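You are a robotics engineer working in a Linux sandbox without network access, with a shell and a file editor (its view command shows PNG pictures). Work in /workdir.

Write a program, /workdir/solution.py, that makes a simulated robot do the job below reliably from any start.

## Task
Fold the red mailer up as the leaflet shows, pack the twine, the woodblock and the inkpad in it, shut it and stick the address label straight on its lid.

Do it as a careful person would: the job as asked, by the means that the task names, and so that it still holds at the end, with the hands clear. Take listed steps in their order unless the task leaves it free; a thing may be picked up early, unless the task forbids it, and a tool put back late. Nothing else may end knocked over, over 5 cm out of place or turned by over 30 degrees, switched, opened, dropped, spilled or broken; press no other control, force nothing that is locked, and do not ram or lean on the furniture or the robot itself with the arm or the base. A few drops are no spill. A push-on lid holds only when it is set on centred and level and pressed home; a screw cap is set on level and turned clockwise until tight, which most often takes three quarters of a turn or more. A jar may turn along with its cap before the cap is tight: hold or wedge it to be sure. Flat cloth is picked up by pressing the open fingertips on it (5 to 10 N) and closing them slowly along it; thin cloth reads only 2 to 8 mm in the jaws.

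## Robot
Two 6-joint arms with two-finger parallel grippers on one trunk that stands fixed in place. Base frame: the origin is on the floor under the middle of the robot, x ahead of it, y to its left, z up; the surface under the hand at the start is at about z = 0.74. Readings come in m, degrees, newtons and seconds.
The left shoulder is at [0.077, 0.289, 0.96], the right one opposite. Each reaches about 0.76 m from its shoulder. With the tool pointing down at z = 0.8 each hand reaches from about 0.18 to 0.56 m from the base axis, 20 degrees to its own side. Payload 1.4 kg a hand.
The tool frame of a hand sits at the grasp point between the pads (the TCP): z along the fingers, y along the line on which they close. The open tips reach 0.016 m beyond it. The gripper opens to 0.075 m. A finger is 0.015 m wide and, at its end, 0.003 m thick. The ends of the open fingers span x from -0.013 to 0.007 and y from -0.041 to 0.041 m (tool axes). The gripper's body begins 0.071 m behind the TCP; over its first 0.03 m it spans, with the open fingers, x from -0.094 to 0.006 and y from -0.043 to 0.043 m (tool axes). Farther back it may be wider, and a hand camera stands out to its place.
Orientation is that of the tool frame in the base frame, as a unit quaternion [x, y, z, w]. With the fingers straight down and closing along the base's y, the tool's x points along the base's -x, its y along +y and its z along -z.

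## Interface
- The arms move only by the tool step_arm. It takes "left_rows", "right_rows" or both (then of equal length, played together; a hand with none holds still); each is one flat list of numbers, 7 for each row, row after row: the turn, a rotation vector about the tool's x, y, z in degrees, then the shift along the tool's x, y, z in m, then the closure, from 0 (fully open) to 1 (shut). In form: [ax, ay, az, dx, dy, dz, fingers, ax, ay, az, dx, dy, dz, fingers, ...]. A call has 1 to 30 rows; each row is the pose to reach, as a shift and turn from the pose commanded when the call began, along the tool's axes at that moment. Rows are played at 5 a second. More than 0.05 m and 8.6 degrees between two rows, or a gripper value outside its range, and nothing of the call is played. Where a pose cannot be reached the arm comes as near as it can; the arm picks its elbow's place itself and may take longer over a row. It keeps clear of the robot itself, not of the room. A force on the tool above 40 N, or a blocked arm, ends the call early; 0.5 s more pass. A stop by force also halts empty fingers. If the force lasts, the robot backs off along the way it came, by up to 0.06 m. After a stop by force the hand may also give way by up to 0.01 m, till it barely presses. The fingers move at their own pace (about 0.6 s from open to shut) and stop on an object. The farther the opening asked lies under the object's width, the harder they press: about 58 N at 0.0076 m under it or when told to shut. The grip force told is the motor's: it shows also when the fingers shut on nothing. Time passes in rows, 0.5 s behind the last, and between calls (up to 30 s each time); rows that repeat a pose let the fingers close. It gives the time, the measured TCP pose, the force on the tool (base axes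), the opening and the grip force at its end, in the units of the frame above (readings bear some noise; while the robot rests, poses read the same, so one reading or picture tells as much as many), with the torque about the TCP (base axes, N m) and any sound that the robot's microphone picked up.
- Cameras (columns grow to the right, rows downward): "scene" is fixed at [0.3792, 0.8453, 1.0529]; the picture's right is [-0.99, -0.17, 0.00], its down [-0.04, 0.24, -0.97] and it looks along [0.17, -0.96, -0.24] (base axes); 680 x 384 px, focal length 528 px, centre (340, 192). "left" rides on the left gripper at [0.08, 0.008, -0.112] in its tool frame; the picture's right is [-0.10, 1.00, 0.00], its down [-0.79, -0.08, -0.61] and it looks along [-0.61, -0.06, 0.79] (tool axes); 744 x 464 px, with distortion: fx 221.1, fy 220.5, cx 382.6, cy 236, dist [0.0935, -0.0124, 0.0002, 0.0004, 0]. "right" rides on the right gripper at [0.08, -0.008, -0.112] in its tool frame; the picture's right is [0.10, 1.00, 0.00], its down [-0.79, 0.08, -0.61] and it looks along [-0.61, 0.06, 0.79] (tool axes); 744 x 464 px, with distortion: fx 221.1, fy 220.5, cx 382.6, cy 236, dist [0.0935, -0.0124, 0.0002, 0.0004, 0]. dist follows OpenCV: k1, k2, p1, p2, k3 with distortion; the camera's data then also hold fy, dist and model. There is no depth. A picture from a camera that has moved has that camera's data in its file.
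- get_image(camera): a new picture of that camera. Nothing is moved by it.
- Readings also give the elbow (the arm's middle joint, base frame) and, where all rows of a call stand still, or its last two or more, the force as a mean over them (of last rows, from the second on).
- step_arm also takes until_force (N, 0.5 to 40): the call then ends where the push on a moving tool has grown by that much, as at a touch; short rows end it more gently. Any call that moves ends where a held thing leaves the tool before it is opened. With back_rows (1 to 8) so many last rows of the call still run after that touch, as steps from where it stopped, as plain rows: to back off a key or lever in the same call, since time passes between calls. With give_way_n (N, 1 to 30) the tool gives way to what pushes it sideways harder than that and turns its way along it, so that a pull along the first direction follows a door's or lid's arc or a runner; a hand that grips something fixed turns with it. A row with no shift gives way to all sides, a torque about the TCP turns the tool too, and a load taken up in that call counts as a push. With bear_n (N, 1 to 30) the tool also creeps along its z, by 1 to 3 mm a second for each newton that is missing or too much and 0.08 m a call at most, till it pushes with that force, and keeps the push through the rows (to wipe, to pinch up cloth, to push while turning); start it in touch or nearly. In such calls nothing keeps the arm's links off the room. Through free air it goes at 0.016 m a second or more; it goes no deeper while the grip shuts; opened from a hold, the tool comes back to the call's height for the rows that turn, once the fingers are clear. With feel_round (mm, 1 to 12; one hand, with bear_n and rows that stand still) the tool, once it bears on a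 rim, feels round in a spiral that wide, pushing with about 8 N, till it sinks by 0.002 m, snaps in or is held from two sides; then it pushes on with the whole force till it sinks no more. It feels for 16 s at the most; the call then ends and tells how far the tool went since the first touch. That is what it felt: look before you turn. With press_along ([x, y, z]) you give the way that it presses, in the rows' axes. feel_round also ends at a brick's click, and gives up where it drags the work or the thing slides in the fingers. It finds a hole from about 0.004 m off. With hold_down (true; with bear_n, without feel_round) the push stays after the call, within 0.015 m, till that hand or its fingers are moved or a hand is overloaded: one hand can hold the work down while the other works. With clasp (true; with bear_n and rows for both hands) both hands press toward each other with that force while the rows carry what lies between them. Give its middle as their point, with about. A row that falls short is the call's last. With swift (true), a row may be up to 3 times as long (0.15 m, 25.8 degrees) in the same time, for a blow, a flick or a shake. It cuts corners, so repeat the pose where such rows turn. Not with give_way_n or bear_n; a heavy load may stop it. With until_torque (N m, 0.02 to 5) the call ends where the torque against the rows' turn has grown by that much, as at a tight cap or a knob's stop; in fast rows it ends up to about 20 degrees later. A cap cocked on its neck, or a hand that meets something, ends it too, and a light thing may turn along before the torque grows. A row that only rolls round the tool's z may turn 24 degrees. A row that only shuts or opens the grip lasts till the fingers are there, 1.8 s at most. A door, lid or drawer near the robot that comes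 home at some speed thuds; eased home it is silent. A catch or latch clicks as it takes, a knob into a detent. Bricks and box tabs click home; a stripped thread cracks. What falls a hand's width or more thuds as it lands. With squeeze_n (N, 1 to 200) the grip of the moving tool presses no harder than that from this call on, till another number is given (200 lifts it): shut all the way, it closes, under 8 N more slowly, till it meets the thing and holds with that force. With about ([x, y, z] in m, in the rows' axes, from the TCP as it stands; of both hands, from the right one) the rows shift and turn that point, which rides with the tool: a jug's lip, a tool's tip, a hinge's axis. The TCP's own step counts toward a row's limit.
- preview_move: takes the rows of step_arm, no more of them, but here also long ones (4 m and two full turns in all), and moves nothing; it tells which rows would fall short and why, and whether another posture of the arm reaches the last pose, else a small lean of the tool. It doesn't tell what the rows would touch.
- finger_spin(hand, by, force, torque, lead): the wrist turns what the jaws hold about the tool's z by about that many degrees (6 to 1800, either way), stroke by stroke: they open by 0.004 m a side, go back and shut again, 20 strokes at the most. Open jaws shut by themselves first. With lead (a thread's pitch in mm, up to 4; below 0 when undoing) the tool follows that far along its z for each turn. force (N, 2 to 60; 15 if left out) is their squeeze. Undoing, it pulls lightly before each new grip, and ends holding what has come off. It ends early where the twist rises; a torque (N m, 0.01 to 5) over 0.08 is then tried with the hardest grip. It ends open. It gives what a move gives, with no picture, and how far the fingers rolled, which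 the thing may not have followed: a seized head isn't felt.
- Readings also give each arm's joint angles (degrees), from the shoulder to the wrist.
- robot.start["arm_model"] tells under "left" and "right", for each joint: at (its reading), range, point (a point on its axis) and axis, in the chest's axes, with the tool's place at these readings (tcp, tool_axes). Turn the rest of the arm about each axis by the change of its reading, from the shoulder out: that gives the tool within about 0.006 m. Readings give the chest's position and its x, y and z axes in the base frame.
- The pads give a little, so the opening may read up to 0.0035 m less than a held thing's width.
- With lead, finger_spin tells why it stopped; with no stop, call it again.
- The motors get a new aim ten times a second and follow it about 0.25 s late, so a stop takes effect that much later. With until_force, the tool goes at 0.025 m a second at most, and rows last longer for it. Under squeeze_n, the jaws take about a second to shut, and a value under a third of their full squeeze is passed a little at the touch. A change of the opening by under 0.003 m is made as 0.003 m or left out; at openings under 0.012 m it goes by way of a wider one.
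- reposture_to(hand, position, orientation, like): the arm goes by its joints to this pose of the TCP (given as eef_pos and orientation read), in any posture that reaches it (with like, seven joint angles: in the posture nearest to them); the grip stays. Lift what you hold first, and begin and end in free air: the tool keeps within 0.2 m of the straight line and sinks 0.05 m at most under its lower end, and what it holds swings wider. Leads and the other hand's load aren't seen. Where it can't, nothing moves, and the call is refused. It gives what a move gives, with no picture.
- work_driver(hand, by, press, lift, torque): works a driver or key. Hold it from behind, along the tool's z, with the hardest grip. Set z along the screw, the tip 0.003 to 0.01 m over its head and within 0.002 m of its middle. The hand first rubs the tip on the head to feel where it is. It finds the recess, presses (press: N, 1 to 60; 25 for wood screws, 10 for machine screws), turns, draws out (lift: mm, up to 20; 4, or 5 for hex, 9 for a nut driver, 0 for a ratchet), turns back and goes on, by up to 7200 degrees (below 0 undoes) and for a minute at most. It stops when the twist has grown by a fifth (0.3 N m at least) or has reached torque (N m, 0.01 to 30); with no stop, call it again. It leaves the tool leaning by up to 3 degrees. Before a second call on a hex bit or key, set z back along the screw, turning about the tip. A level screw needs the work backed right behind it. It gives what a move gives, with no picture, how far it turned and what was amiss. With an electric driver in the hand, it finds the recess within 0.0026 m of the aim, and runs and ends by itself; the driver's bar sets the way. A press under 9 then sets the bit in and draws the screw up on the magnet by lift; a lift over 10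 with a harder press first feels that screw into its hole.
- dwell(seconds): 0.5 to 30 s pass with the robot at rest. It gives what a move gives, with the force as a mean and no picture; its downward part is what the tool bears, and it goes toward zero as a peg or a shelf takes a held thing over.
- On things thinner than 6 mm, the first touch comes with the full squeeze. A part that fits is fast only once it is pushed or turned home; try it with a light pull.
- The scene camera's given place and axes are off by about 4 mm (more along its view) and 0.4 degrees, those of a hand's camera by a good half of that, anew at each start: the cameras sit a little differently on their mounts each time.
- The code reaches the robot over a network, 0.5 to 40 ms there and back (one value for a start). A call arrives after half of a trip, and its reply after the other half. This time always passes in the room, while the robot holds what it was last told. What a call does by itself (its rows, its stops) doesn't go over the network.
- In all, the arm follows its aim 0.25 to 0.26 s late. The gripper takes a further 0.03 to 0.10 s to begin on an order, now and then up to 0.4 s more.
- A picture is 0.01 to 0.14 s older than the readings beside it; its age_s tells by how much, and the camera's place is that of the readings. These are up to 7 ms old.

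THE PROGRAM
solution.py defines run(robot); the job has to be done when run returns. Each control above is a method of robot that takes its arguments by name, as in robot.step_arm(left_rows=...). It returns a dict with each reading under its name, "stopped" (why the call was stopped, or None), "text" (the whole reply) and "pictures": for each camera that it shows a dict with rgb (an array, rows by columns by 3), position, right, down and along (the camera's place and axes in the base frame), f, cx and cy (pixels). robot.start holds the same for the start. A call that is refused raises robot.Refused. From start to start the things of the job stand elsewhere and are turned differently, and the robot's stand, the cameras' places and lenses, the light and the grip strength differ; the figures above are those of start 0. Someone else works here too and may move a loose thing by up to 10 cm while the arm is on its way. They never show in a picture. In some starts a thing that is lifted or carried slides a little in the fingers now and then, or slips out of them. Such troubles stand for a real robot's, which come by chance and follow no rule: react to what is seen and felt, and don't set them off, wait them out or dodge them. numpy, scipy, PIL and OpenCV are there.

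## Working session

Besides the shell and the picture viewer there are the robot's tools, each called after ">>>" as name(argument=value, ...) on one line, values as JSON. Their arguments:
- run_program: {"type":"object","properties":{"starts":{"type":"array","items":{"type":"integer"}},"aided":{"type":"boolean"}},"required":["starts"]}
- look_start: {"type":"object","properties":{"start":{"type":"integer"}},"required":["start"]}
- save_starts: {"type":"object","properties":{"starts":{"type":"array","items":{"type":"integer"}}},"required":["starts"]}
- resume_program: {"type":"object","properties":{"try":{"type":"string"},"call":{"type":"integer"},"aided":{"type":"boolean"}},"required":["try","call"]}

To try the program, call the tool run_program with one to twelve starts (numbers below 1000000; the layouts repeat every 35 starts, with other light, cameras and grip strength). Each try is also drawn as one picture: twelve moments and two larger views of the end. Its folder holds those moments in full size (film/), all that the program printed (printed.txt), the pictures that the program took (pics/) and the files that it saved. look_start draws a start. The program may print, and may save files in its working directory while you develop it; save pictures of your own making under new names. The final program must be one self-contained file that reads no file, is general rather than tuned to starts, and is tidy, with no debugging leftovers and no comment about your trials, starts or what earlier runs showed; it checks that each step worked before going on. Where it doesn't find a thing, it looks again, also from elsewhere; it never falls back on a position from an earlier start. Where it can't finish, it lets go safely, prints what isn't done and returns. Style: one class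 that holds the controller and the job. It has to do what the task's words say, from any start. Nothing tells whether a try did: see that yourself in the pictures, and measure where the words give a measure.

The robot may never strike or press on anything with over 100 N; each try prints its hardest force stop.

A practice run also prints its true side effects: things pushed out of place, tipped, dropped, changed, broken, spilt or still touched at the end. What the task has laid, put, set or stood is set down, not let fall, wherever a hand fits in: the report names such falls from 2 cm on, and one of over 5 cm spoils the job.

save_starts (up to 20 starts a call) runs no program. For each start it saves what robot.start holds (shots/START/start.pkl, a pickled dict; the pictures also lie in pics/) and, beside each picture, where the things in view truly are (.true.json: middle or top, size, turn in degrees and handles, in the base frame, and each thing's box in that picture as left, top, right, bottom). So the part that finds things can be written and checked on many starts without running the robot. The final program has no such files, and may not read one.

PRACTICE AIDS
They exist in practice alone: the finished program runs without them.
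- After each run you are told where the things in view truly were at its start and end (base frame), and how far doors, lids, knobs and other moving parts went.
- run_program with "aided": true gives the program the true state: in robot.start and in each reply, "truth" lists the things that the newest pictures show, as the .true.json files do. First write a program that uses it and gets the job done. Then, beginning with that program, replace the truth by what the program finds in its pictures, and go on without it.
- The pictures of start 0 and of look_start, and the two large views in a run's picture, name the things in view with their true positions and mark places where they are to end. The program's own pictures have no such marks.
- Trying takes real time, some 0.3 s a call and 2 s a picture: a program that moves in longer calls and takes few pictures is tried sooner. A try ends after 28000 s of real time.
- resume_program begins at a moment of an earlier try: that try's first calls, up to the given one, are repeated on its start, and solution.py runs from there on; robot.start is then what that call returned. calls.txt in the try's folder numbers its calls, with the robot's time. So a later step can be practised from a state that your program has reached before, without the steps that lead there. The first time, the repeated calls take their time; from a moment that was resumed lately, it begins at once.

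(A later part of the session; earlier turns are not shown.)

```bash
cd /workdir && cat src/30_fold.py
```

```text
    # ------------------------------------------------------------------ folding

    def pry(self, hand, edge, side, lean, span):
        """Bend a flat flap up far enough for a finger to get under it.

        The outer finger slides along the table against the flap's edge, the inner one then bears on the card behind
        the crease, a span away, and the hand rolls over it. side is 1 if the card lies toward the lid from the edge."""
        rim = self.at([*edge, -1.5])
        into = side * rim[:3, 1]

        def station(finger, spot, gap, roll, push=0.0, bear=0.0):
            """The inner (1) or outer (-1) finger is at a spot."""
            tip = pose(spot, rim[:3, :3] @ rot("x", side * roll) @ rot("y", -lean)) @ pose([0, -finger * side * gap / 2, 0])
            return self.pushing(hand, tip, push * into - bear * UP, spot)

        spot = rim[:3, 3] - 0.009 * into
        self.go(hand, station(-1, spot + 0.015 * UP, span, -8), span)
        self.move(hand, station(-1, spot, span, -8, 0, 3), None, station(-1, rim[:3, 3], span, -7, 7, 3), None, speed=0.05)
        self.say('landed', hands=[hand])  # dev
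        spot = np.array([*apply(self.tip(hand), [0, side * span / 2, 0])[:2], TABLE + CARD])
        self.move(hand, station(1, spot, span, -3, 8, 6), station(1, spot, span, -2, 9, 18), None, (None, span - 0.004), None)
        self.say('closed', hands=[hand])  # dev
        for roll in (7, 14, 21, 28):
            width = self.now[f"{hand}_finger_gap"] - 0.001
            spot[:2] = apply(self.tip(hand), [0, side * width / 2, 0])[:2]
            self.move(hand, (station(1, spot, width, roll, 9, 18), width - 0.003), speed=0.04)
            self.say('roll', hands=[hand])  # dev
        self.wait(2)
        self.move(hand, (station(1, spot - 0.002 * UP, OPEN, roll), OPEN), None, station(1, spot + 0.02 * UP, OPEN, 16))
        self.say('pried', hands=[hand])  # dev

    def behind(self, wall, x, angle, radius, tilt, off=3):
        """Fingertips behind the front (-1) or back (1) wall when it stands at an angle."""
        c, s = cos_sin(angle)
        return self.at([x, wall * (56.5 + radius * c + off * s), radius * s - off * c], 0, 0, -wall * tilt)

    def recheck(self, *scan, mm=3):
        """Look again with both hands' cameras, as the mailer may have shifted."""
        self.box_moved(mm, mm / 2)
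        return self.look(scan=scan)

    def looks_rather(self, views, *states):
        """Whether pictures fit any of some other states of the creases clearly better than the estimate."""
        scores = [sum(overlap(view, panel_frames(self.box(), {**self.angles(), **state})) for view in views)
                  for state in ({}, *states)]
        self.note('rather', np.array(scores) - scores[0])  # dev
        return max(scores) > scores[0] + 50

    def hold_down(self, hand, *station):
        """Bear on the card hard enough for the other hand to work on it."""
        self.go(hand, raised(self.at(*station), 0.03))
        self.recheck()
        self.press(hand, self.at(*station), 22)
        self.recheck(mm=1.5)

    def slip_under(self, hand, x, edge, tilt, height):
        """Pass the lower of the open fingers under an edge that is raised to a height. Gives that finger's offset."""
        way, z = np.sign(edge), np.clip(height / 2, 3, 7)
        lower = pose([0, -0.014 * way, 0])
        outside, near, inside = (self.at([x, edge + far * way, z], 0, 0, -way * tilt) @ lower for far in (18, 6, -11))
        self.move(hand, (raised(outside, 0.002), 0.028), near, speed=0.05)
        self.say('near', hands=[hand])  # dev
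        self.move(hand, self.ahead(hand, near), self.ahead(hand, inside), speed=0.05)
        self.say('under', hands=[hand])  # dev
        return lower

    def wall_stroke(self, wall, angles):
        """Stations for the hand that pushes the front (-1) or back (1) wall through some angles."""
        return [self.pushing(LEFT if wall > 0 else RIGHT,
                             self.behind(wall, 22, angle, 46, np.interp(angle, (80, 150), (44, 36))),
                             np.interp(angle, (50, 140, 160), (2, 9, 16)) * self.way([0, *cos_sin(90 + wall * angle)]))
                for angle in angles]

    def push_wall(self, hand, wall):
        """Push a wall that is partly up past square, while the other hand bears on the base, and stay behind it."""
        self.move(hand, (self.at([22, 104 * wall, 12], 0, 0, -44 * wall), 0), self.at([22, 84 * wall, 15], 0, 0, -44 * wall),
                  *self.wall_stroke(wall, (85, 108, 130)), None, None, speed=0.09)
        self.say('held', hands=HANDS)  # dev
        self.move(hand, self.behind(wall, 22, 100, 47, 42), self.behind(wall, 22, 35, 55, 44), speed=0.12)
        self.lift(OTHER[hand])
        name = "back" if wall > 0 else "front"
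        self.expect(name, 65, 4)
        self.recheck((name, 10, 95), *[("lid", -30, 25)] * (wall > 0), mm=5)

    def raise_front(self):
        """Pry the front wall off the table, get a finger under it and fold it up."""
        for _ in range(6):
            if self.angles()["front"] < 6.5:
                self.go(RIGHT, self.at([30, -100, 60], 0, 0, 15), OPEN)
                self.hold_down(LEFT, [20, 135, 2], 0, 0, -30)
                self.pry(RIGHT, (30, -114), 1, 12, 0.068)
                self.lift(LEFT)
            self.go(RIGHT, self.at([22, -132, 30], 0, 0, 45), 0.028)
            self.recheck(("front", 0, 40))
            if self.angles()["front"] < 6.5:
                continue
            self.hold_down(LEFT, [22, 25, 2], 0, 0, -25)
            lower = self.slip_under(RIGHT, 22, -114, 45, 57 * cos_sin(self.angles()["front"])[1])
            self.move(RIGHT, *[self.pushing(RIGHT, self.behind(-1, 22, angle, 43, 45, 2) @ lower,
                                            self.way([0, *(2 + angle / 16) * cos_sin(90 - angle)]))
                               for angle in (22, 45, 60, 78)], None, None, speed=0.07)
            self.say('lifted', hands=[RIGHT])  # dev
            self.move(RIGHT, self.behind(-1, 22, 45, 53, 45) @ lower, self.at([22, -128, 20], 0, 0, 45) @ lower,
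                      (self.at([22, -128, 14], 0, 0, 44), 0), speed=0.1)
            self.expect("front", 30, 4)
            self.recheck(("front", 0, 60))
            if self.angles()["front"] > 16:
                self.push_wall(RIGHT, -1)
                if self.angles()["front"] > 50:
                    return
            else:
                self.expect("front", 6, 2)
                self.lift(LEFT)
        raise Trouble("the front wall would not come up")

    def lift_lid(self):
        """Take the lid by its loosened tuck flap and draw it upright, and the back wall with it."""
        lower = self.slip_under(LEFT, 0, 274, 48, 51 * cos_sin(self.angles()["tuck"])[1])
        self.move(LEFT, self.behind(1, 0, 10, 201, 48) @ lower, self.behind(1, 0, 22, 199, 48) @ lower, speed=0.1)
        self.move(LEFT, (self.behind(1, 0, 23, 199, 48), 0), None, None, speed=0.04)
        self.say('grip', hands=[LEFT])  # dev
        if self.now["left_finger_gap"] < 0.001:
            return
        radius = norm(1000 * apply(inv(self.box()), self.tip(LEFT)[:3, 3]) - [0, 56.5, 0])
        self.move(LEFT, *[self.pushing(LEFT, self.behind(1, 0, angle, radius, tilt) @ pose(R=rot("y", (45 - angle) / 3.5)),
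                                       self.way([0, *4 * cos_sin(angle)]))
                          for angle, tilt in ((45, 40), (65, 28), (85, 18), (98, 10))], None, None, speed=0.1)
        self.say('up', hands=HANDS)  # dev
        self.move(LEFT, self.tip(LEFT), (None, 0.04), None, self.behind(1, 0, 70, radius, 30),
                  self.behind(1, 0, 45, radius + 40, 40), speed=0.12)
        for crease, angle in (("back", 44), ("lid", 3), ("tuck", 0)):
            self.expect(crease, angle, 4)
        self.recheck(("back", 5, 65), ("lid", -5, 30))

    def raise_back(self):
        for _ in range(6):
            if self.angles()["back"] < 8:
                self.go(LEFT, self.at([0, 245, 60]), OPEN)
            self.hold_down(RIGHT, [10, -14, 2], 0, 0, 16)
            if self.angles()["back"] < 8:
                if self.angles()["tuck"] < 12:
                    self.pry(LEFT, (-35, 275), -1, 0, 0.063)
                self.go(LEFT, self.at([0, 286, 36], 0, 0, -48), 0.028)
                self.recheck(("tuck", 0, 30))
                if self.angles()["tuck"] > 6:
                    self.lift_lid()
            if self.angles()["back"] < 8:
                self.lift(RIGHT)
                continue
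            self.move(LEFT, (self.behind(1, 22, np.clip(self.angles()["back"] - 20, 3, 25), 225, 45), 0))
            self.push_wall(LEFT, 1)
            if self.angles()["back"] > 50:
                return
        raise Trouble("the back wall would not come up")

    def square_walls(self):
        """Push both walls toward each other, far past square, so that they spring back to square."""
        walls = {"back": (LEFT, 1), "front": (RIGHT, -1)}
        most = dict.fromkeys(walls, 162)
        for _ in range(4):
            self.go(RIGHT, self.behind(-1, 22, 40, 60, 44))
            self.recheck()
            self.play({hand: [self.behind(wall, 22, self.angles()[name] - 12, 46, 44)] for name, (hand, wall) in walls.items()})
            self.play({hand: self.wall_stroke(wall, (85, 105, 125, 140, most[name])) for name, (hand, wall) in walls.items()},
                      speed=0.05)
            self.wait(4)
            self.say('held', hands=HANDS)  # dev
            self.play({hand: [self.behind(wall, 22, *station) for station in ((135, 47, 36), (105, 50, 40), (50, 80, 44))]
                       for hand, wall in walls.values()}, speed=0.1)
            for name in walls:
                self.expect(name, 88, 4)
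                for side in HANDS:
                    self.expect(f"{side} {name} ear", -15, 8)
            self.expect("lid", -15, 5)
            self.recheck(("back", 40, 105), ("front", 40, 105), ("lid", -35, 25), mm=5)
            if min(self.angles()[name] for name in walls) > 83.5:
                return
            for name in walls:
                most[name] += np.clip(87 - self.angles()[name], -5, 7)
        if min(self.angles()[name] for name in walls) < 80:
            raise Trouble("the walls would not stay up")

    def grip_card(self, hand, where, gap, back):
        """Close the fingers on a panel. where: gives the fingertips' pose from the present estimate."""
        for _ in range(3):
            self.go(hand, where() @ pose([0, 0, -back]), gap)
            self.recheck()
            self.move(hand, where() @ pose([0, 0, -0.8 * back]), where(), speed=0.1)
            self.fingers(hand, 0)
            self.say('grip', hands=[hand])  # dev
            if self.now[f"{hand}_finger_gap"] > 0.001:
                return
            self.let_go(hand, gap, back)
        raise Trouble(f"the {hand} hand could not get hold of the mailer")

    def grip_front(self, hand):
        def where():
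            c, s = cos_sin(self.angles()["front"])
            return self.at([-50, -56.5 - 35 * c, 25 * s], 0, 27, -2)

        self.grip_card(hand, where, 0.034, 0.052)

    def grip_side(self, hand):
        self.grip_card(hand, lambda: self.at([85, 0, 22], 90, 30), 0.03, 0.06)

    def shift(self, hand, site, held):
        """Slide the mailer to a site by a panel that a hand holds at a given pose."""
        if not self.lies_at(self.sites[site]):
            first, last = self.box(), placed(self.sites[site], TABLE + CARD / 2)
            self.move(hand, *[blend(first, last, t) @ inv(first) @ held for t in np.linspace(0, 1, 9)], None, speed=0.1)
            self.box_moved(6, 4, self.sites[site])

    def stand_by(self, hand):
        """Put a hand where its camera sees its side of the mailer."""
        self.go(hand, self.at([150, -20, 110], 135, 25, 15))

    def fold_ear(self, hand, wall):
        """Sweep an ear in, far past square so that it springs back to square."""
        name, way = f"{hand} {wall} ear", 1 if wall == "back" else -1
        for further in (0, 3, 6, 6):
            stations = [self.pushing(hand, self.at([x, y + way * further * (angle > 150), z], *turn),
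                                     self.way([*-cos_sin(way * (90 - angle)), 0]) * (1 + angle / 80))
                        for angle, (x, y, z), *turn in EAR_STROKES[wall]]
            self.go(hand, stations[0])
            self.move(hand, *stations, speed=0.07)
            self.wait(2)
            self.say('ear', hands=[hand])  # dev
            self.move(hand, *stations[-2:1:-1], stations[2] @ pose([0, 0, -0.04]), speed=0.12)
            self.expect(name, 90, 8)
            self.stand_by(hand)
            self.recheck((name, -40, 120), (wall, 60, 100), mm=4)
            if self.angles()[name] > 84:
                return
        if self.angles()[name] < 70:
            raise Trouble(f"the {name} would not stay in")

    def straighten_back(self, hand):
        """Draw the back wall, which gives way while its ear is folded, upright again by that ear."""
        def on_ear(angle, ear):
            wall = panel_frames(self.box(), {"back": angle})["back"] @ pose([0, 0.0565, 0], rot("x", -90))
            return self.at([*[85, 0] + 36 * cos_sin(-ear), 24], 90, 36, 0, wall)

        self.grip_card(hand, lambda: on_ear(self.angles()["back"], self.angles()[f"{hand} back ear"]), 0.036, 0.05)
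        self.move(hand, on_ear(88, 92), self.pushing(hand, on_ear(94, 92), -3 * UP), None, speed=0.04)
        self.say('upright', hands=[hand])  # dev
        self.move(hand, (None, 0.03), None, self.tip(hand) @ pose([0, 0, -0.06]), speed=0.12)
        self.expect("back", 87, 2)
        self.say('free')  # dev

    def roll_side(self, hand):
        """Raise a side wall and roll it over the ears."""
        holder = OTHER[hand]

        def station(x, z, gap, tilt, y=0.0, lean=30.0):
            """The tip of the finger that is nearer the middle of the box is at x, z."""
            return self.at([x, y, z], 90, lean, tilt) @ pose([0, -self.mirror * gap / 2000, 0]), gap / 1000

        def behind(centre, radius, angle):
            return np.add(centre, radius * cos_sin(angle) + 3 * cos_sin(angle - 90))

        level, parts = self.aim(holder), [f"{hand} {part}" for part in ("outer", "top", "inner")]
        for slant in (8, 9, 11, 13):
            # The other hand tips the mailer, so that the flap comes off the table and a finger fits under it.
            self.go(hand, *station(228, 14, 0, 45, -25, 10))
            edge = self.at([-88, 0, 0])[:3, 3]
            self.move(holder, pose(edge, rot(self.way([0, 1, 0]), -slant * self.mirror)) @ pose(-edge) @ self.tip(holder), None)
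            self.say('tipped')  # dev
            self.move(hand, station(222, 8, 0, 45, -25, 10), station(198, 8, 0, 45, -25, 10),
                      station(*behind((88, 0), 108, 18), 0, 45, -25, 10), speed=0.1)
            self.move(holder, level, None)
            self.say('under', hands=[hand])  # dev
            self.move(hand, *[station(*behind((88, 0), 106, angle), *rest) for angle, *rest in
                              ((35, 0, 45, -25, 15), (55, 10, 45, -20, 25), (75, 30, 40, -10, 30), (90, 45, 35))], speed=0.1)
            self.say('r90', hands=[hand])  # dev
            for part, angle in zip(parts, (84, 6, 6)):
                self.expect(part, angle, 5)
            if not self.looks_rather([self.view(camera) for camera in HANDS], dict.fromkeys(parts, 0)):
                break
            for part in parts:
                self.expect(part, 0, 2)
            self.stand_by(hand)
            self.recheck(mm=8)
        else:
            raise Trouble(f"the {hand} wall would not come up")
        self.move(hand, *[station(*behind((88, 58), 49, angle), gap, tilt) for angle, gap, tilt in
                          ((112, 50, 30), (135, 54, 25), (158, 56, 20), (180, 56, 14))], speed=0.08)
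        self.say('r180', hands=[hand])  # dev
        for angle, tilt in ((195, 7), (210, 1), (228, -1), (246, -1)):
            x, z = behind((81.5, 58), 43, angle)
            self.move(hand, station(x, z, 90 - x, tilt), speed=0.05)
        self.say('r246', hands=[hand])  # dev
        for part in ("outer", "top", "inner", "front ear", "back ear"):
            self.expect(f"{hand} {part}", 90, 1)

    def seat(self, hand):
        """Stroke a rolled wall's tabs into their slots, with a grip light enough to slide, and press it home."""
        tabs = 4 if self.seated else 2
        for attempt in range(10):
            self.move(hand, (self.at([85, 0, 18], 90, 30), 0.0082), None, None, speed=0.04)
            self.say('squeezed', hands=[hand])  # dev
            if self.now[f"{hand}_grip_force"] < 26 or attempt % 4 == 3:
                self.move(hand, self.at([85, 0, 6], 90, 30), None, speed=0.04)
                self.say('stroked', hands=[hand])  # dev
            self.move(hand, (None, 0.014), None, self.at([85, 0, 22], 90, 30), speed=0.06)
            if self.clicks >= tabs:
                break
        self.let_go(hand, 0.018, 0.055)
        for y, force in ((0, 25), (12, 31), (-12, 31)):
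            tips = [self.at([81.5, y, 61], heading, lean) for heading in (150, 135, 45) for lean in (5, 15, 25)]
            self.press(hand, tips[np.argmax(self.ease(hand, tips, 0, PANELS).clip(None, 0.02))], force)
            self.wait(0.5)
            self.say('holding', hands=[hand])  # dev
            self.lift(hand)
            if self.clicks >= tabs:
                self.seated = True
                return
        raise Trouble(f"the tabs of the {hand} wall would not click home")

    def fold_side(self, hand, hold):
        """Fold the ears of one side and roll its wall over them. hold: the other hand's station, mirrored likewise."""
        holder, self.mirror = OTHER[hand], -SIDE[hand]
        self.park(hand)
        self.shift(holder, hand, raised(self.at(*hold), 0.002))
        self.move(holder, self.pushing(holder, self.at(*hold), -9 * UP), None)
        self.stand_by(hand)
        self.recheck(mm=6)
        for wall in ("back", "front"):
            self.fold_ear(hand, wall)
        if not self.seated:
            self.straighten_back(hand)
        self.roll_side(hand)
        self.seat(hand)

    def fold_right(self):
        self.park(RIGHT)
        self.grip_front(LEFT)
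        self.fold_side(RIGHT, ([-50, -56.5, 23], 0, 27))

    def fold_left(self):
        self.grip_side(RIGHT)
        self.let_go(LEFT, 0.03)
        self.fold_side(LEFT, ([-85, 0, 22], 90, 30))
        self.mirror = 1
        self.park(LEFT)
        self.shift(RIGHT, "lid", self.at([85, 0, 24], 90, 30))
        self.let_go(RIGHT, 0.025, 0.07)
        self.look(*HANDS, "scene")
```

```bash
cd /workdir && cat src/50_shut.py src/70_work.py src/80_dev.py
```

```text
    # ------------------------------------------------------------------ shutting

    def on_lid(self, lid, x=56, y=0):
        """Fingertips that come from the side to a point on the lid."""
        return self.at([x, y, 71], *((180, 60) if self.mirror > 0 else (0, -60)), 0, lid)

    def at_wing(self, angle, radius, gap, lid, off=4):
        """Fingertips with a gap (mm), of which the front one is behind a wing that is folded by an angle."""
        c, s = cos_sin(angle)
        return self.on_lid(lid, 77 + radius * c + off * s, -radius * s + off * c + gap / 2)

    def at_tuck(self, angle, radius, lid, off=3):
        """Fingertips behind the tuck flap that is folded by an angle. They roll along with it."""
        c, s = cos_sin(angle)
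        point = self.at([0, -radius * s + off * c, 110 + radius * c + off * s], frame=lid)[:3, 3]
        return pose(point, self.at([0, 0, 0], 180, 25, np.interp(angle, (0, 114), (15, -40)))[:3, :3])

    def push_flap(self, hand, pushes):
        """Push on a flap (fingertip pose, gap, force) while the other hand holds the lid against it."""
        holder = OTHER[hand]
        calm = self.aim(holder)
        self.play({hand: [(self.pushing(hand, tip, force), gap) for tip, gap, force in pushes],
                   holder: [self.pushing(holder, calm, -0.8 * force, tip[:3, 3]) for tip, _, force in pushes]},
                  speed=0.07, in_step=True)
        return calm

    def fold_wing(self, hand):
        """Fold a wing flat onto the lid and pinch it there, so that it later springs back to just past square."""
        self.mirror, name = -SIDE[hand], f"{hand} wing"
        for force in (3.5, 5, 6):
            self.go(hand, self.at_wing(0, 41, 0, self.lid(), 22))
            self.recheck((name, -10, 120))
            lid = self.lid()
            calm = self.push_flap(hand, [(self.at_wing(angle, radius, gap, lid), gap / 1000,
                                          -force * lid[:3, :2] @ (cos_sin(90 - angle) * [self.mirror, 1]))
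                                         for angle, radius, gap in WING_STROKE])
            self.say('folded', hands=HANDS)  # dev
            self.play({hand: [(self.on_lid(lid), 0.012), None], OTHER[hand]: [calm]}, speed=0.05)
            self.fingers(hand, 0)
            self.say('pinch', hands=[hand])  # dev
            if 0.003 < self.now[f"{hand}_finger_gap"] < 0.007:
                self.expect(name, 172, 2)
                return
            self.let_go(hand, 0.03, 0.09)
        raise Trouble(f"the {name} would not fold")

    def fold_wings(self):
        """Fold both wings and, holding the lid by the left one, lower it until the box takes the right one in."""
        self.mirror = 1
        self.park(LEFT)
        turn = self.on_lid(self.lid(-9))[:3, :3]
        self.grip_card(RIGHT, lambda: pose(self.on_lid(self.lid())[:3, 3], turn), 0.055, 0.085)
        self.things = {"label": self.things["label"]}
        self.shift(RIGHT, "lid", self.on_lid(self.lid(6)))
        self.move(RIGHT, self.pushing(RIGHT, self.on_lid(self.lid(8)), -4 * UP), None)
        self.expect("lid", 6, 3)
        self.fold_wing(LEFT)
        grip = self.on_lid(pose())
        self.let_go(RIGHT, 0.04, 0.09)
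        self.move(LEFT, self.pushing(LEFT, self.lid() @ grip, -4 * UP))
        for seconds in (6, 15):
            self.fold_wing(RIGHT)
            self.wait(seconds)
            self.let_go(RIGHT, 0.014, 0.07)
            self.expect("right wing", 100, 5)
            self.recheck(("right wing", 40, 125))
            if self.angles()["right wing"] > 88:
                break
        self.move(LEFT, *[self.pushing(LEFT, self.lid(angle) @ grip, -4 * UP) for angle in (20, 32, 44, 55)], speed=0.06)
        self.say('lowered', hands=[LEFT])  # dev
        self.expect("lid", 53, 4)
        self.go(RIGHT, self.at_tuck(0, 44, self.lid(), 22))
        self.recheck(mm=4)

    def tuck_in(self):
        """Fold the tuck flap, lead it in behind the front wall and press the lid down."""
        lid = self.lid()
        grip = inv(lid) @ self.tip(LEFT)
        self.note('grip', 1000 * grip[:3, 3], turn_of(inv(pose(R=hand_axes(180, -60))) @ grip))  # dev

        def held():
            return self.tip(LEFT) @ inv(grip)

        calm = self.push_flap(RIGHT, [(self.at_tuck(angle, radius, lid), 0, -force * lid[:3, 1:3] @ cos_sin(angle))
                                      for angle, radius, force in TUCK_STROKE])
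        self.wait(2)
        self.say('over', hands=HANDS)  # dev
        self.play({LEFT: [calm], RIGHT: [self.at_tuck(124, 32, lid)]}, speed=0.06)
        self.move(RIGHT, self.ahead(RIGHT, self.at_tuck(124, 32, held())))
        self.say('tuck', hands=HANDS)  # dev
        for angle in (9, 6, 5):
            lower = held() @ pose(R=rot("x", angle))
            self.play({LEFT: [lower @ inv(held()) @ self.aim(LEFT)],
                       RIGHT: [self.ahead(RIGHT, self.at_tuck(104 + 2 * angle, 31, lower))]}, speed=0.04)
            self.say('lower', hands=HANDS)  # dev
        self.move(RIGHT, *[pose(self.way([0, -0.025, z])) @ self.tip(RIGHT) for z in (0.015, 0.05)])
        self.say('off')  # dev
        self.expect("lid", 72, 3)
        self.expect("tuck", 100, 4)
        for _ in range(3):
            self.go(RIGHT, self.at([105, -25, 110], 90, 20, 20))
            self.recheck(mm=6)
            if apply(inv(self.box()), self.tip(LEFT)[:3, 3])[0] < -0.092:
                break
            self.move(RIGHT, self.at([88, -10, 72], 90, 20, 20))
            self.press(RIGHT, self.at([85, -10, 60], 90, 20, 20))
            self.say('wall', hands=HANDS)  # dev
            self.move(LEFT, (self.tip(LEFT), 0.012), None, self.tip(LEFT) @ pose([0, 0, -0.06]), speed=0.06)
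            self.say('out', hands=HANDS)  # dev
            self.move(RIGHT, self.tip(RIGHT) @ pose([0, 0, -0.03]))

        def on_top(angle, off=0):
            return pose(self.at([20, 2 + off, 92], frame=self.lid(angle))[:3, 3], above[:3, :3])

        above = self.at([95, -20, 150], 90, 20, 20)
        for force in (4, 6, 8):
            self.move(RIGHT, above, on_top(55, 20))
            self.move(RIGHT, on_top(72), on_top(80), on_top(90), self.pushing(RIGHT, on_top(91), -force * UP), speed=0.05)
            self.wait(4)
            self.say('pressed', hands=[RIGHT])  # dev
            self.move(RIGHT, on_top(90, 60), speed=0.08)
            for crease, angle in (("lid", 90), ("tuck", 90), ("left wing", 98), ("front", 89)):
                self.expect(crease, angle, 1)
            if not self.looks_rather(self.recheck(), *({"lid": angle} for angle in (80, 70, 55, 35))):
                return
        raise Trouble("the lid would not stay shut")

    # ------------------------------------------------------------------ labelling

    def on_label(self, label, grip, y, z, gap=0.0):
        """Fingers that come in over the label's free end: y is how far the lower tip is past it (mm), z its height."""
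        heading, lean, tilt = grip
        sign = 1 if heading == 0 else -1
        return self.at([0, y - 40, z], heading, lean, sign * tilt, label) @ pose([0, sign * gap / 2, 0])

    def label_spot(self):
        return self.box() @ pose(LABEL_SPOT)

    def plan_label(self):
        """The grip for the label, how far the feeder must move to allow it, and the mailer's place for laying it on."""
        label, here = placed(self.things["label"], TABLE + FEEDER), place_of(self.box())
        across = min(self.sites["lid"][1], 0)
        places = np.array([here] + [(x, across, yaw) for yaw in (-95, -80, -65, -50) for x in (0.44, 0.47)])
        shoves = np.array([0, 0.06] if map_value(self.map["low"], apply(label, [0, 0.105, 0])) > 0.08 else [0])
        cost = np.add.outer(0.008 * (shoves > 0), 0.006 * (places != here).any(1) + 0.00002 * np.abs(places - here)[:, 2])
        spots = [placed(place) @ pose(LABEL_SPOT) for place in places]
        pinning = [np.array([arm_balls(LEFT, pose(spot[:3, 3], hand_axes(heading, lean)), 0)[16:]
                             for heading in (-120, -90, -60) for lean in (15, 40)]) for spot in spots]

        def laying_room(grip, spot, left_arms):
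            tip = self.on_label(spot, (*grip[:2], 42), 10, 8)
            balls = arm_balls(RIGHT, tip, 0)
            bulk = balls[norm(balls[:, :3] - tip[:3, 3], axis=1) > 0.06]
            return min(0.002 * self.margin(RIGHT, tip), block_gap(bulk, *TRUNK).min(), (bulk[:, 2] - bulk[:, 3]).min() - TABLE,
                       block_gap(bulk, spot @ pose(-LABEL_SPOT), (0.089, 0.058, 0.06)).min(),
                       0.006 + 0.4 * ball_gap(left_arms, balls).min(1).max())

        best = -np.inf, None
        for grip in product((0, 180), range(-60, 41, 10), (45, 38, 30)):
            taking = np.min([self.ease(RIGHT, [self.on_label(label, grip, y + 1000 * far, z) for far in shoves], 0.03,
                                       ("feeder", "arm")) for y, z in ((8, -3), (-12, 5), (12, 35))], axis=0)
            laying = [laying_room(grip, spot, arms) for spot, arms in zip(spots, pinning)]
            merit = np.minimum.outer(taking, laying).clip(None, 0.024) - cost - 0.0003 * (45 - grip[2]) - 0.00012 * abs(grip[1])
            if merit.max() > best[0]:
                i, k = np.unravel_index(merit.argmax(), merit.shape)
                best = merit.max(), (grip, shoves[i], places[k])
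        self.note('label plan', (round(best[0], 3), *best[1][:2], best[1][2][2].round()))  # dev
        return best[1]

    def shove_feeder(self, far):
        """Push the feeder along the label's length, with the open fingers astride the label."""
        label, way = placed(self.things["label"], TABLE + FEEDER), np.sign(far)
        along, touch = way * label[:3, 1], self.at([0, 38 - 66 * way, -16], 90, 8 * way, 0, label)
        before = pose(-0.012 * along) @ touch
        self.go(RIGHT, raised(before, 0.03), OPEN)
        self.settle(RIGHT, raised(before, 0.03))
        self.move(RIGHT, before, self.pushing(RIGHT, pose((abs(far) + 0.035) * along) @ touch, 12 * along), None, speed=0.04)
        self.note('shoved', 1000 * (inv(label) @ self.tip(RIGHT))[:3, 3], self.now['right_contact_force'])  # dev
        self.things["label"] = place_of(pose((self.tip(RIGHT) - touch)[:3, 3] @ along * along) @ label)
        self.move(RIGHT, *[pose(height * UP - 0.01 * along) @ self.tip(RIGHT) for height in (0, 0.05)], speed=0.08)

    def take_label(self, grip):
        """Pinch the label's free end and peel it off the feeder. Gives the fingertips' pose on the label.

        The label is too thin to show in the fingers' gap, but they press harder on it than on each other."""
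        self.fingers(RIGHT, 0)
        self.wait(0.5)
        empty = 1.14 * self.now["right_grip_force"]
        for attempt, depth in enumerate((4, 4, 7, 7, 2, 2, 4, 4)):
            place = self.things["label"]
            self.go(RIGHT, self.on_label(placed(place, TABLE + FEEDER), grip, -16, 14), 0.03)
            likeness, found = find_thing(self.view(RIGHT), "label", place, 0.012)
            self.seen("label", likeness, found)  # dev
            if likeness > 0.55 and abs(wrap(found[2] - place[2])) < 10:
                place = found
            elif attempt % 2 == 0:
                self.locate("label")
                continue
            label = placed(place, TABLE + FEEDER)
            before, under = (self.on_label(label, grip, y, -7, 0.03) for y in (-13, depth))
            self.move(RIGHT, before, speed=0.06)
            self.settle(RIGHT, before)
            self.move(RIGHT, under @ inv(before) @ self.aim(RIGHT), speed=0.05)
            self.settle(RIGHT, under)
            trim = self.aim(RIGHT) @ inv(under)
            self.move(RIGHT, *[(trim @ self.on_label(label, grip, depth + y, z, gap), gap)
                               for y, z, gap in ((4, 2, 0.03), (5, 5, 0.015), (7, 8, 0))], None, None, None, speed=0.04)
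            self.say('pinched', hands=[RIGHT])  # dev
            pinched = inv(label) @ self.tip(RIGHT)
            self.note('pinch', 1000 * pinched[:3, 3], '%.0f' % empty)  # dev
            self.move(RIGHT, *[self.on_label(label, grip, y, z) for y, z in ((14, 15), (16, 35), (10, 60), (-5, 105))],
                      speed=0.04)
            self.say('peeled', hands=[RIGHT])  # dev
            if self.now["right_grip_force"] > empty:
                return pinched
        raise Trouble("the label would not come off its feeder")

    def lay_label(self, grip, pinched):
        """Set the label's far end on the lid, let the rest roll down, and pin it there while the fingers leave it."""
        free = 0.058 + norm(pinched[1:3, 3] + [0.018, 0])

        def laying(back, up):
            return self.label_spot() @ pose([pinched[0, 3], 0.04 - back * free, up * free],
                                                      rot("x", 42 - grip[2]) @ pinched[:3, :3])

        self.move(RIGHT, *self.route(RIGHT, raised(laying(0.59, 1), 0.034), 0, load=(0.04, 0.05)))
        self.recheck()
        self.move(RIGHT, laying(0.59, 1), speed=0.1)
        self.settle(RIGHT, laying(0.59, 1))
        trim = self.aim(RIGHT) @ inv(self.tip(RIGHT))
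        self.move(RIGHT, *[trim @ laying(*station) for station in ((0.62, 0.72), (0.76, 0.5), (0.88, 0.27), (0.94, 0.12))],
                  None, speed=0.04)
        self.say('laid', hands=[RIGHT])  # dev
        self.recheck()
        opened = self.aim(RIGHT) @ pose([0, 0.005 if grip[0] == 0 else -0.005, 0])
        away = [pose(self.way(shift)) @ opened for shift in ((0, -0.05, 0), (0, -0.055, 0.04))]
        self.press(LEFT, self.dabs([(0, 0.016)], [opened, *away])[0], 7)
        self.say('pinned', hands=HANDS)  # dev
        self.move(RIGHT, (opened, 0.016), None, None, *away, speed=0.05)
        self.lift(LEFT)
        self.recheck()
        self.park(RIGHT)

    def dabs(self, points, shun=()):
        """Poses of the left fingertips on points of the label that leave most room, also to poses of the right hand."""
        points = apply(self.label_spot(), np.c_[points, np.zeros(len(points))])
        turns = np.array([hand_axes(heading, lean, tilt) for heading in range(-150, 31, 30)
                          for lean in (-15, 5, 25, 42) for tilt in (-30, -15, 0, 15, 30)])
        ease = np.min([self.ease(LEFT, [pose(point, R) for R in turns], 0, PANELS)
                       for point in (*points, points[0] + 0.025 * UP)], axis=0)
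        balls = np.array([arm_balls(LEFT, pose(points[0], R), 0) for R in turns])
        balls[..., 3] += 0.2 * norm(balls[..., :3] - points[0], axis=-1).clip(None, 0.2) - 0.01
        for tip in shun:
            ease = np.minimum(ease, ball_gap(balls, arm_balls(RIGHT, tip, 0.016)).min(1))
        self.note('dabs', '%.3f' % ease.max())  # dev
        return [pose(point, turns[np.argmax(ease.clip(None, 0.03) - 0.02 * turns[:, 2, 2])]) for point in points]

    def stick_label(self):
        self.mirror = 1
        self.park(LEFT)
        self.locate("label")
        home = placed(self.things["label"])
        for attempt in range(5):
            grip, shove, place = self.plan_label()
            if not shove or attempt == 4:
                break
            self.shove_feeder(shove)
            self.locate("label")
        shoved = attempt > 0
        for _ in range(4):
            if abs(wrap(place_of(self.box())[2] - place[2])) > 5:
                self.slide([blend(self.box(), placed(place, TABLE + CARD / 2), t) for t in np.linspace(0.2, 1, 5)],
                           [(x, y, 60) for x in (-85, 85) for y in (-35, 0, 35)])
        self.park(LEFT)
        self.lay_label(grip, self.take_label(grip))
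        dabs = self.dabs([(x, y) for y in (0.03, 0.01, -0.01, -0.028) for x in (-0.015, 0.015)])
        self.go(LEFT, raised(dabs[0], 0.025))
        for dab in dabs:
            self.move(LEFT, raised(dab, 0.013), raised(dab, 0.004), self.pushing(LEFT, dab, -4 * UP), None,
                      raised(dab, 0.013))
        self.say('dabbed')  # dev
        self.lift(LEFT)
        view = self.watch(LEFT, self.label_spot()[:3, 3], 0.1)
        self.recheck()
        likeness, place = find_thing(view, "stuck label", self.box()[:3, 3], 0.06, TABLE + 0.06, True)
        self.seen("label", likeness, place)  # dev
        for _ in range(3):
            astray = (inv(home) @ placed(self.things["label"]))[1, 3]
            if shoved and astray > 0.015:
                self.shove_feeder(-astray)
        if likeness < 0.6 or abs(wrap(place[2] - place_of(self.box())[2], 180)) > 8:
            raise Trouble("the label does not lie straight on the lid")

    # ------------------------------------------------------------------ the job

    def steps(self):
        return [("find the things", self.survey),
                ("lay the blank ready", self.lay_ready),
                ("raise the front wall", self.raise_front),
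                ("raise the back wall", self.raise_back),
                ("square both walls", self.square_walls),
                ("fold the right side", self.fold_right),
                ("fold the left side", self.fold_left),
                *[(f"pack the {name}", lambda name=name: self.pack(name)) for name in GOODS],
                ("fold the wings", self.fold_wings),
                ("shut the lid", self.tuck_in),
                ("stick the label on", self.stick_label)]

    def clear_hands(self):
        for hand in HANDS:
            try:
                self.let_go(hand, max(self.now[f"{hand}_finger_gap"] + 0.01, 0.02), 0.03)
                self.park(hand)
            except (Trouble, self.robot.Refused) as trouble:
                print(f"The {hand} hand stays where it is: {trouble}.")

    def work(self):
        steps = self.steps()
        for index, (_, step) in enumerate(steps):
            try:
                step()
            except (Trouble, self.robot.Refused) as trouble:
                print(f"Stopped, as {trouble}. Not done: {', '.join(name for name, _ in steps[index:])}.")
                break
        self.clear_hands()

import pickle, base64, time, traceback, sys, io, zlib
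np.set_printoptions(precision=0, suppress=True, linewidth=220, formatter={'float':lambda v:'%.0f'%v})
TRUE_NAME={'front':'front wall','back':'back wall','lid':'lid','tuck':'tuck flap'}
for _s in ('left','right'):
    TRUE_NAME.update({f'{_s} {a}':f'{_s} {b}' for a,b in {'front ear':'front ear','back ear':'back ear','outer':'outer wall','top':'wall top','inner':'inner wall','wing':'lid wing'}.items()})
SHORT={n:(n if ' ' not in n else n[0].upper()+n.split(' ',1)[1].replace('front ear','fe').replace('back ear','be')) for n in TRUE_NAME}
def draw_model(view, frames, sc=1):
    im=np.ascontiguousarray(view['rgb'].clip(0,255).astype(np.uint8)[:,:,::-1])
    if sc!=1: im=cv2.resize(im,None,fx=sc,fy=sc,interpolation=cv2.INTER_CUBIC)
    P=np.array([apply(frames[n],p) for n,p in zip(EDGE_PANEL,EDGE_POINT)])
    vis=first_hit(frames,view['pose'][:3,3],P)[1]>0.97
    for u in project(view,P[vis]):
        if np.isfinite(u).all() and abs(u).max()<3000: cv2.circle(im,tuple((((u+.5)*sc-.5)*16).astype(int)),12,(255,255,0),-1,cv2.LINE_AA,4)
    return im
def where(n=2): return '<'.join(f.name for f in traceback.extract_stack()[::-1] if f.name not in ('where','move','play','step_arm','call','look','recheck','<lambda>','fingers','go','legs','<dictcomp>'))[:22]
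class Tap:
    def __init__(s,robot,j): s.r=robot; s.j=j; s.start=robot.start; s.Refused=robot.Refused
    def __getattr__(s,name):
        def call(**k):
            o=getattr(s.r,name)(**k); j=s.j
            if name!='get_image': j.T={}
            j.T.update({t['name']:t for t in o.get('truth',[])}); j.TT.update(j.T)
            if name!='get_image':
                extra=[l for l in o['text'].split('\n') if not l.startswith(('left_','right_','chest','time_s')) and 'joints allow' not in l and 'so far' not in l and 'mean' not in l]
                if extra: print('   !![%.0f]'%o['time_s'],' / '.join(extra).replace('the commanded pose is now the measured one','').replace('approached as far as the arm can','').replace('(the readings are from after the stop)','')[:200],where())
            return o
        return call
class Dev(Job):
    warn=False; n=0; stage=0; lastb=None
    def true_angles(self): return {n:self.T['red mailer '+t]['now'] for n,t in TRUE_NAME.items() if 'red mailer '+t in self.T}
    def note(self,*a): print('[%.0f]'%self.now['time_s'],*a)
    def seen(self,name,like,place):
        t=self.TT.get('address label' if name=='label' else name)
        e='' if not t else 'err %s %.0f z%.0f tilt%s'%(1000*(place[:2]-t['centre'][:2]),wrap(place[2]-t['yaw'],{'twine':1,'inkpad':90,'woodblock':180}.get(name,360)),1000*t['centre'][2],t['tilt'])
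        self.note(' seen',name,'%.2f'%like,1000*place[:2],e)
    def view(self,camera,picture=None):
        v=super().view(camera,picture); self.n+=1; v['n']=self.n
        VIEWS.append({k:a for k,a in v.items() if k not in('rgb','straight','robot')}|{'jpg':cv2.imencode('.jpg',v['rgb'][:,:,::-1].clip(0,255).astype(np.uint8),[1,95])[1],'t':self.now['time_s'],'T':dict(self.T)})
        return v
    def look(self,*c,scan=()):
        x0,c0=self.x.copy(),self.cov.copy()
        V=super().look(*c,scan=scan); m=self.T.get('red mailer'); A=self.true_angles(); e=self.angles()
        LOOKS.append(dict(n=[v['n'] for v in V],x0=x0,cov0=c0,x=self.x.copy(),scan=scan,T=dict(self.T),t=self.now['time_s'],where=where()))
        d=m and (place_of(self.box())-[*m['centre'][:2],m['yaw']])*[1000,1000,1]
        bad=' '.join('%s %.0f/%.0f'%(SHORT[n],e[n],a) for n,a in A.items() if abs(e[n]-a)>8 and 'top' not in n and 'inner' not in n or n in [s[0] for s in scan])
        if bad or m and (max(abs(d[:2]))>7 or abs(wrap(d[2]))>2): self.note(' look#%d'%V[0]['n'],where(),'err',d,bad)
        return V
    def show_map(self,V):
        O=np.array([sample(v['rgb'],project(v,MAP)) for v in V]); M=self.map
        im=np.take_along_axis(O,((O[...,0]-O[...,2])/(O.sum(-1)+30)*O[...,0]+.05*O[...,0]).argmax(0)[None,...,None],0)[0].clip(0,255).astype(np.uint8)[:,:,::-1].copy()
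        im[abs(M['edge'])<.003]=255,0,0; im[abs(M['low']-.005)<.003]=0,160,0; im[abs(M['tall']+.005)<.003]=255,0,255
        cv2.imwrite('map.jpg',im.transpose(1,0,2)[::-1,::-1])
    def say(self,tag,hands=()):
        ang=self.true_angles(); m=self.T.get('red mailer')
        new={n:a for n,a in ang.items() if abs(a-SHOWN.get(n,0))>1.4}; SHOWN.update(new)
        hs=''.join(' |%s %s F%s g%.1f/%.0f'%(h[0],1000*(inv(self.box())@self.tip(h))[:3,3],np.array(self.now[h+'_contact_force'])@self.box()[:3,:3],1000*self.now[h+'_finger_gap'],self.now[h+'_grip_force']) for h in hands)
        b=m and np.array([1000*m['centre'][0],1000*m['centre'][1],m['yaw'],m['tilt']]); nb=m and (self.lastb is None or abs(b-self.lastb).max()>2.5)
        if nb: self.lastb=b
        self.note(tag+':',' '.join('%s %.0f'%(SHORT[n],a) for n,a in new.items()),'|box %s'%b if nb else '',hs)
    def legs(self,h,st,sp):
        T=[x[0] if isinstance(x,tuple) else x for x in st]; T=[arm_angles(h,self.as_read(h,t)) for t in T if t is not None]
        if T and min(e[1] for e in T)<1: self.note('REACH',h,*min(T,key=lambda e:e[1]),where())
        return super().legs(h,st,sp)
    def save(self,tag):
        d={k:v for k,v in self.__dict__.items() if k not in('robot','now')}
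        self.now=self.robot.dwell(seconds=0.5)
        pickle.dump((self.now['time_s'],d),open(f'ck_{tag}.pkl','wb'))
    def load(self):
        t=self.now['time_s']; tt,d=min(pickle.loads(zlib.decompress(base64.b64decode(SAVED))),key=lambda e:abs(e[0]-t))
        self.__dict__.update(d)
    def chain(self,stop=99):
        for i,(name,step) in enumerate(self.steps()):
            if self.stage<=i<stop:
                self.note('=====',i,name,'real %.0f'%(time.time()-T0)); step(); self.stage=i+1; self.save('%02d'%(i+1))
        if stop==99: self.clear_hands(); self.note('DONE')
def run(robot):
    global T0
    j=Dev(robot); T0=time.time(); j.robot=Tap(robot,j); j.T={t['name']:t for t in robot.start.get('truth',[])}; j.TT=dict(j.T)
    if robot.start['time_s']>0.5: j.load()
    try: experiment(j)
    except Exception as e: j.note('EXC',repr(e),[f'{f.name}: {f.line[:60]}' for f in traceback.extract_tb(e.__traceback__)[1:] if f.name not in ('move','play','rows_to','chain','<dictcomp>')][-3:])
    for c in (*HANDS,'scene'): cv2.imwrite(f'end_{c}.jpg',draw_model(j.view(c),panel_frames(j.box(),j.angles())))
    SHOWN.clear(); j.say('END real %.0f'%(time.time()-T0))
    m=j.TT.get('red mailer')
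    if m: print('  rel',*['%s %s %.0f t%d'%(n[:3],1000*apply(inv(placed([*m['centre'][:2],m['yaw']])),j.TT[n]['centre']),wrap(j.TT[n]['yaw']-m['yaw']),j.TT[n]['tilt']) for n in (*GOODS,'address label') if n in j.TT])
    pickle.dump((VIEWS,LOOKS),open('looks.pkl','wb'))
    sys.stdout=_out; open('log.txt','w').write(_log.getvalue())
SHOWN={};VIEWS=[];LOOKS=[]
_out=sys.stdout;_log=sys.stdout=io.StringIO()
```

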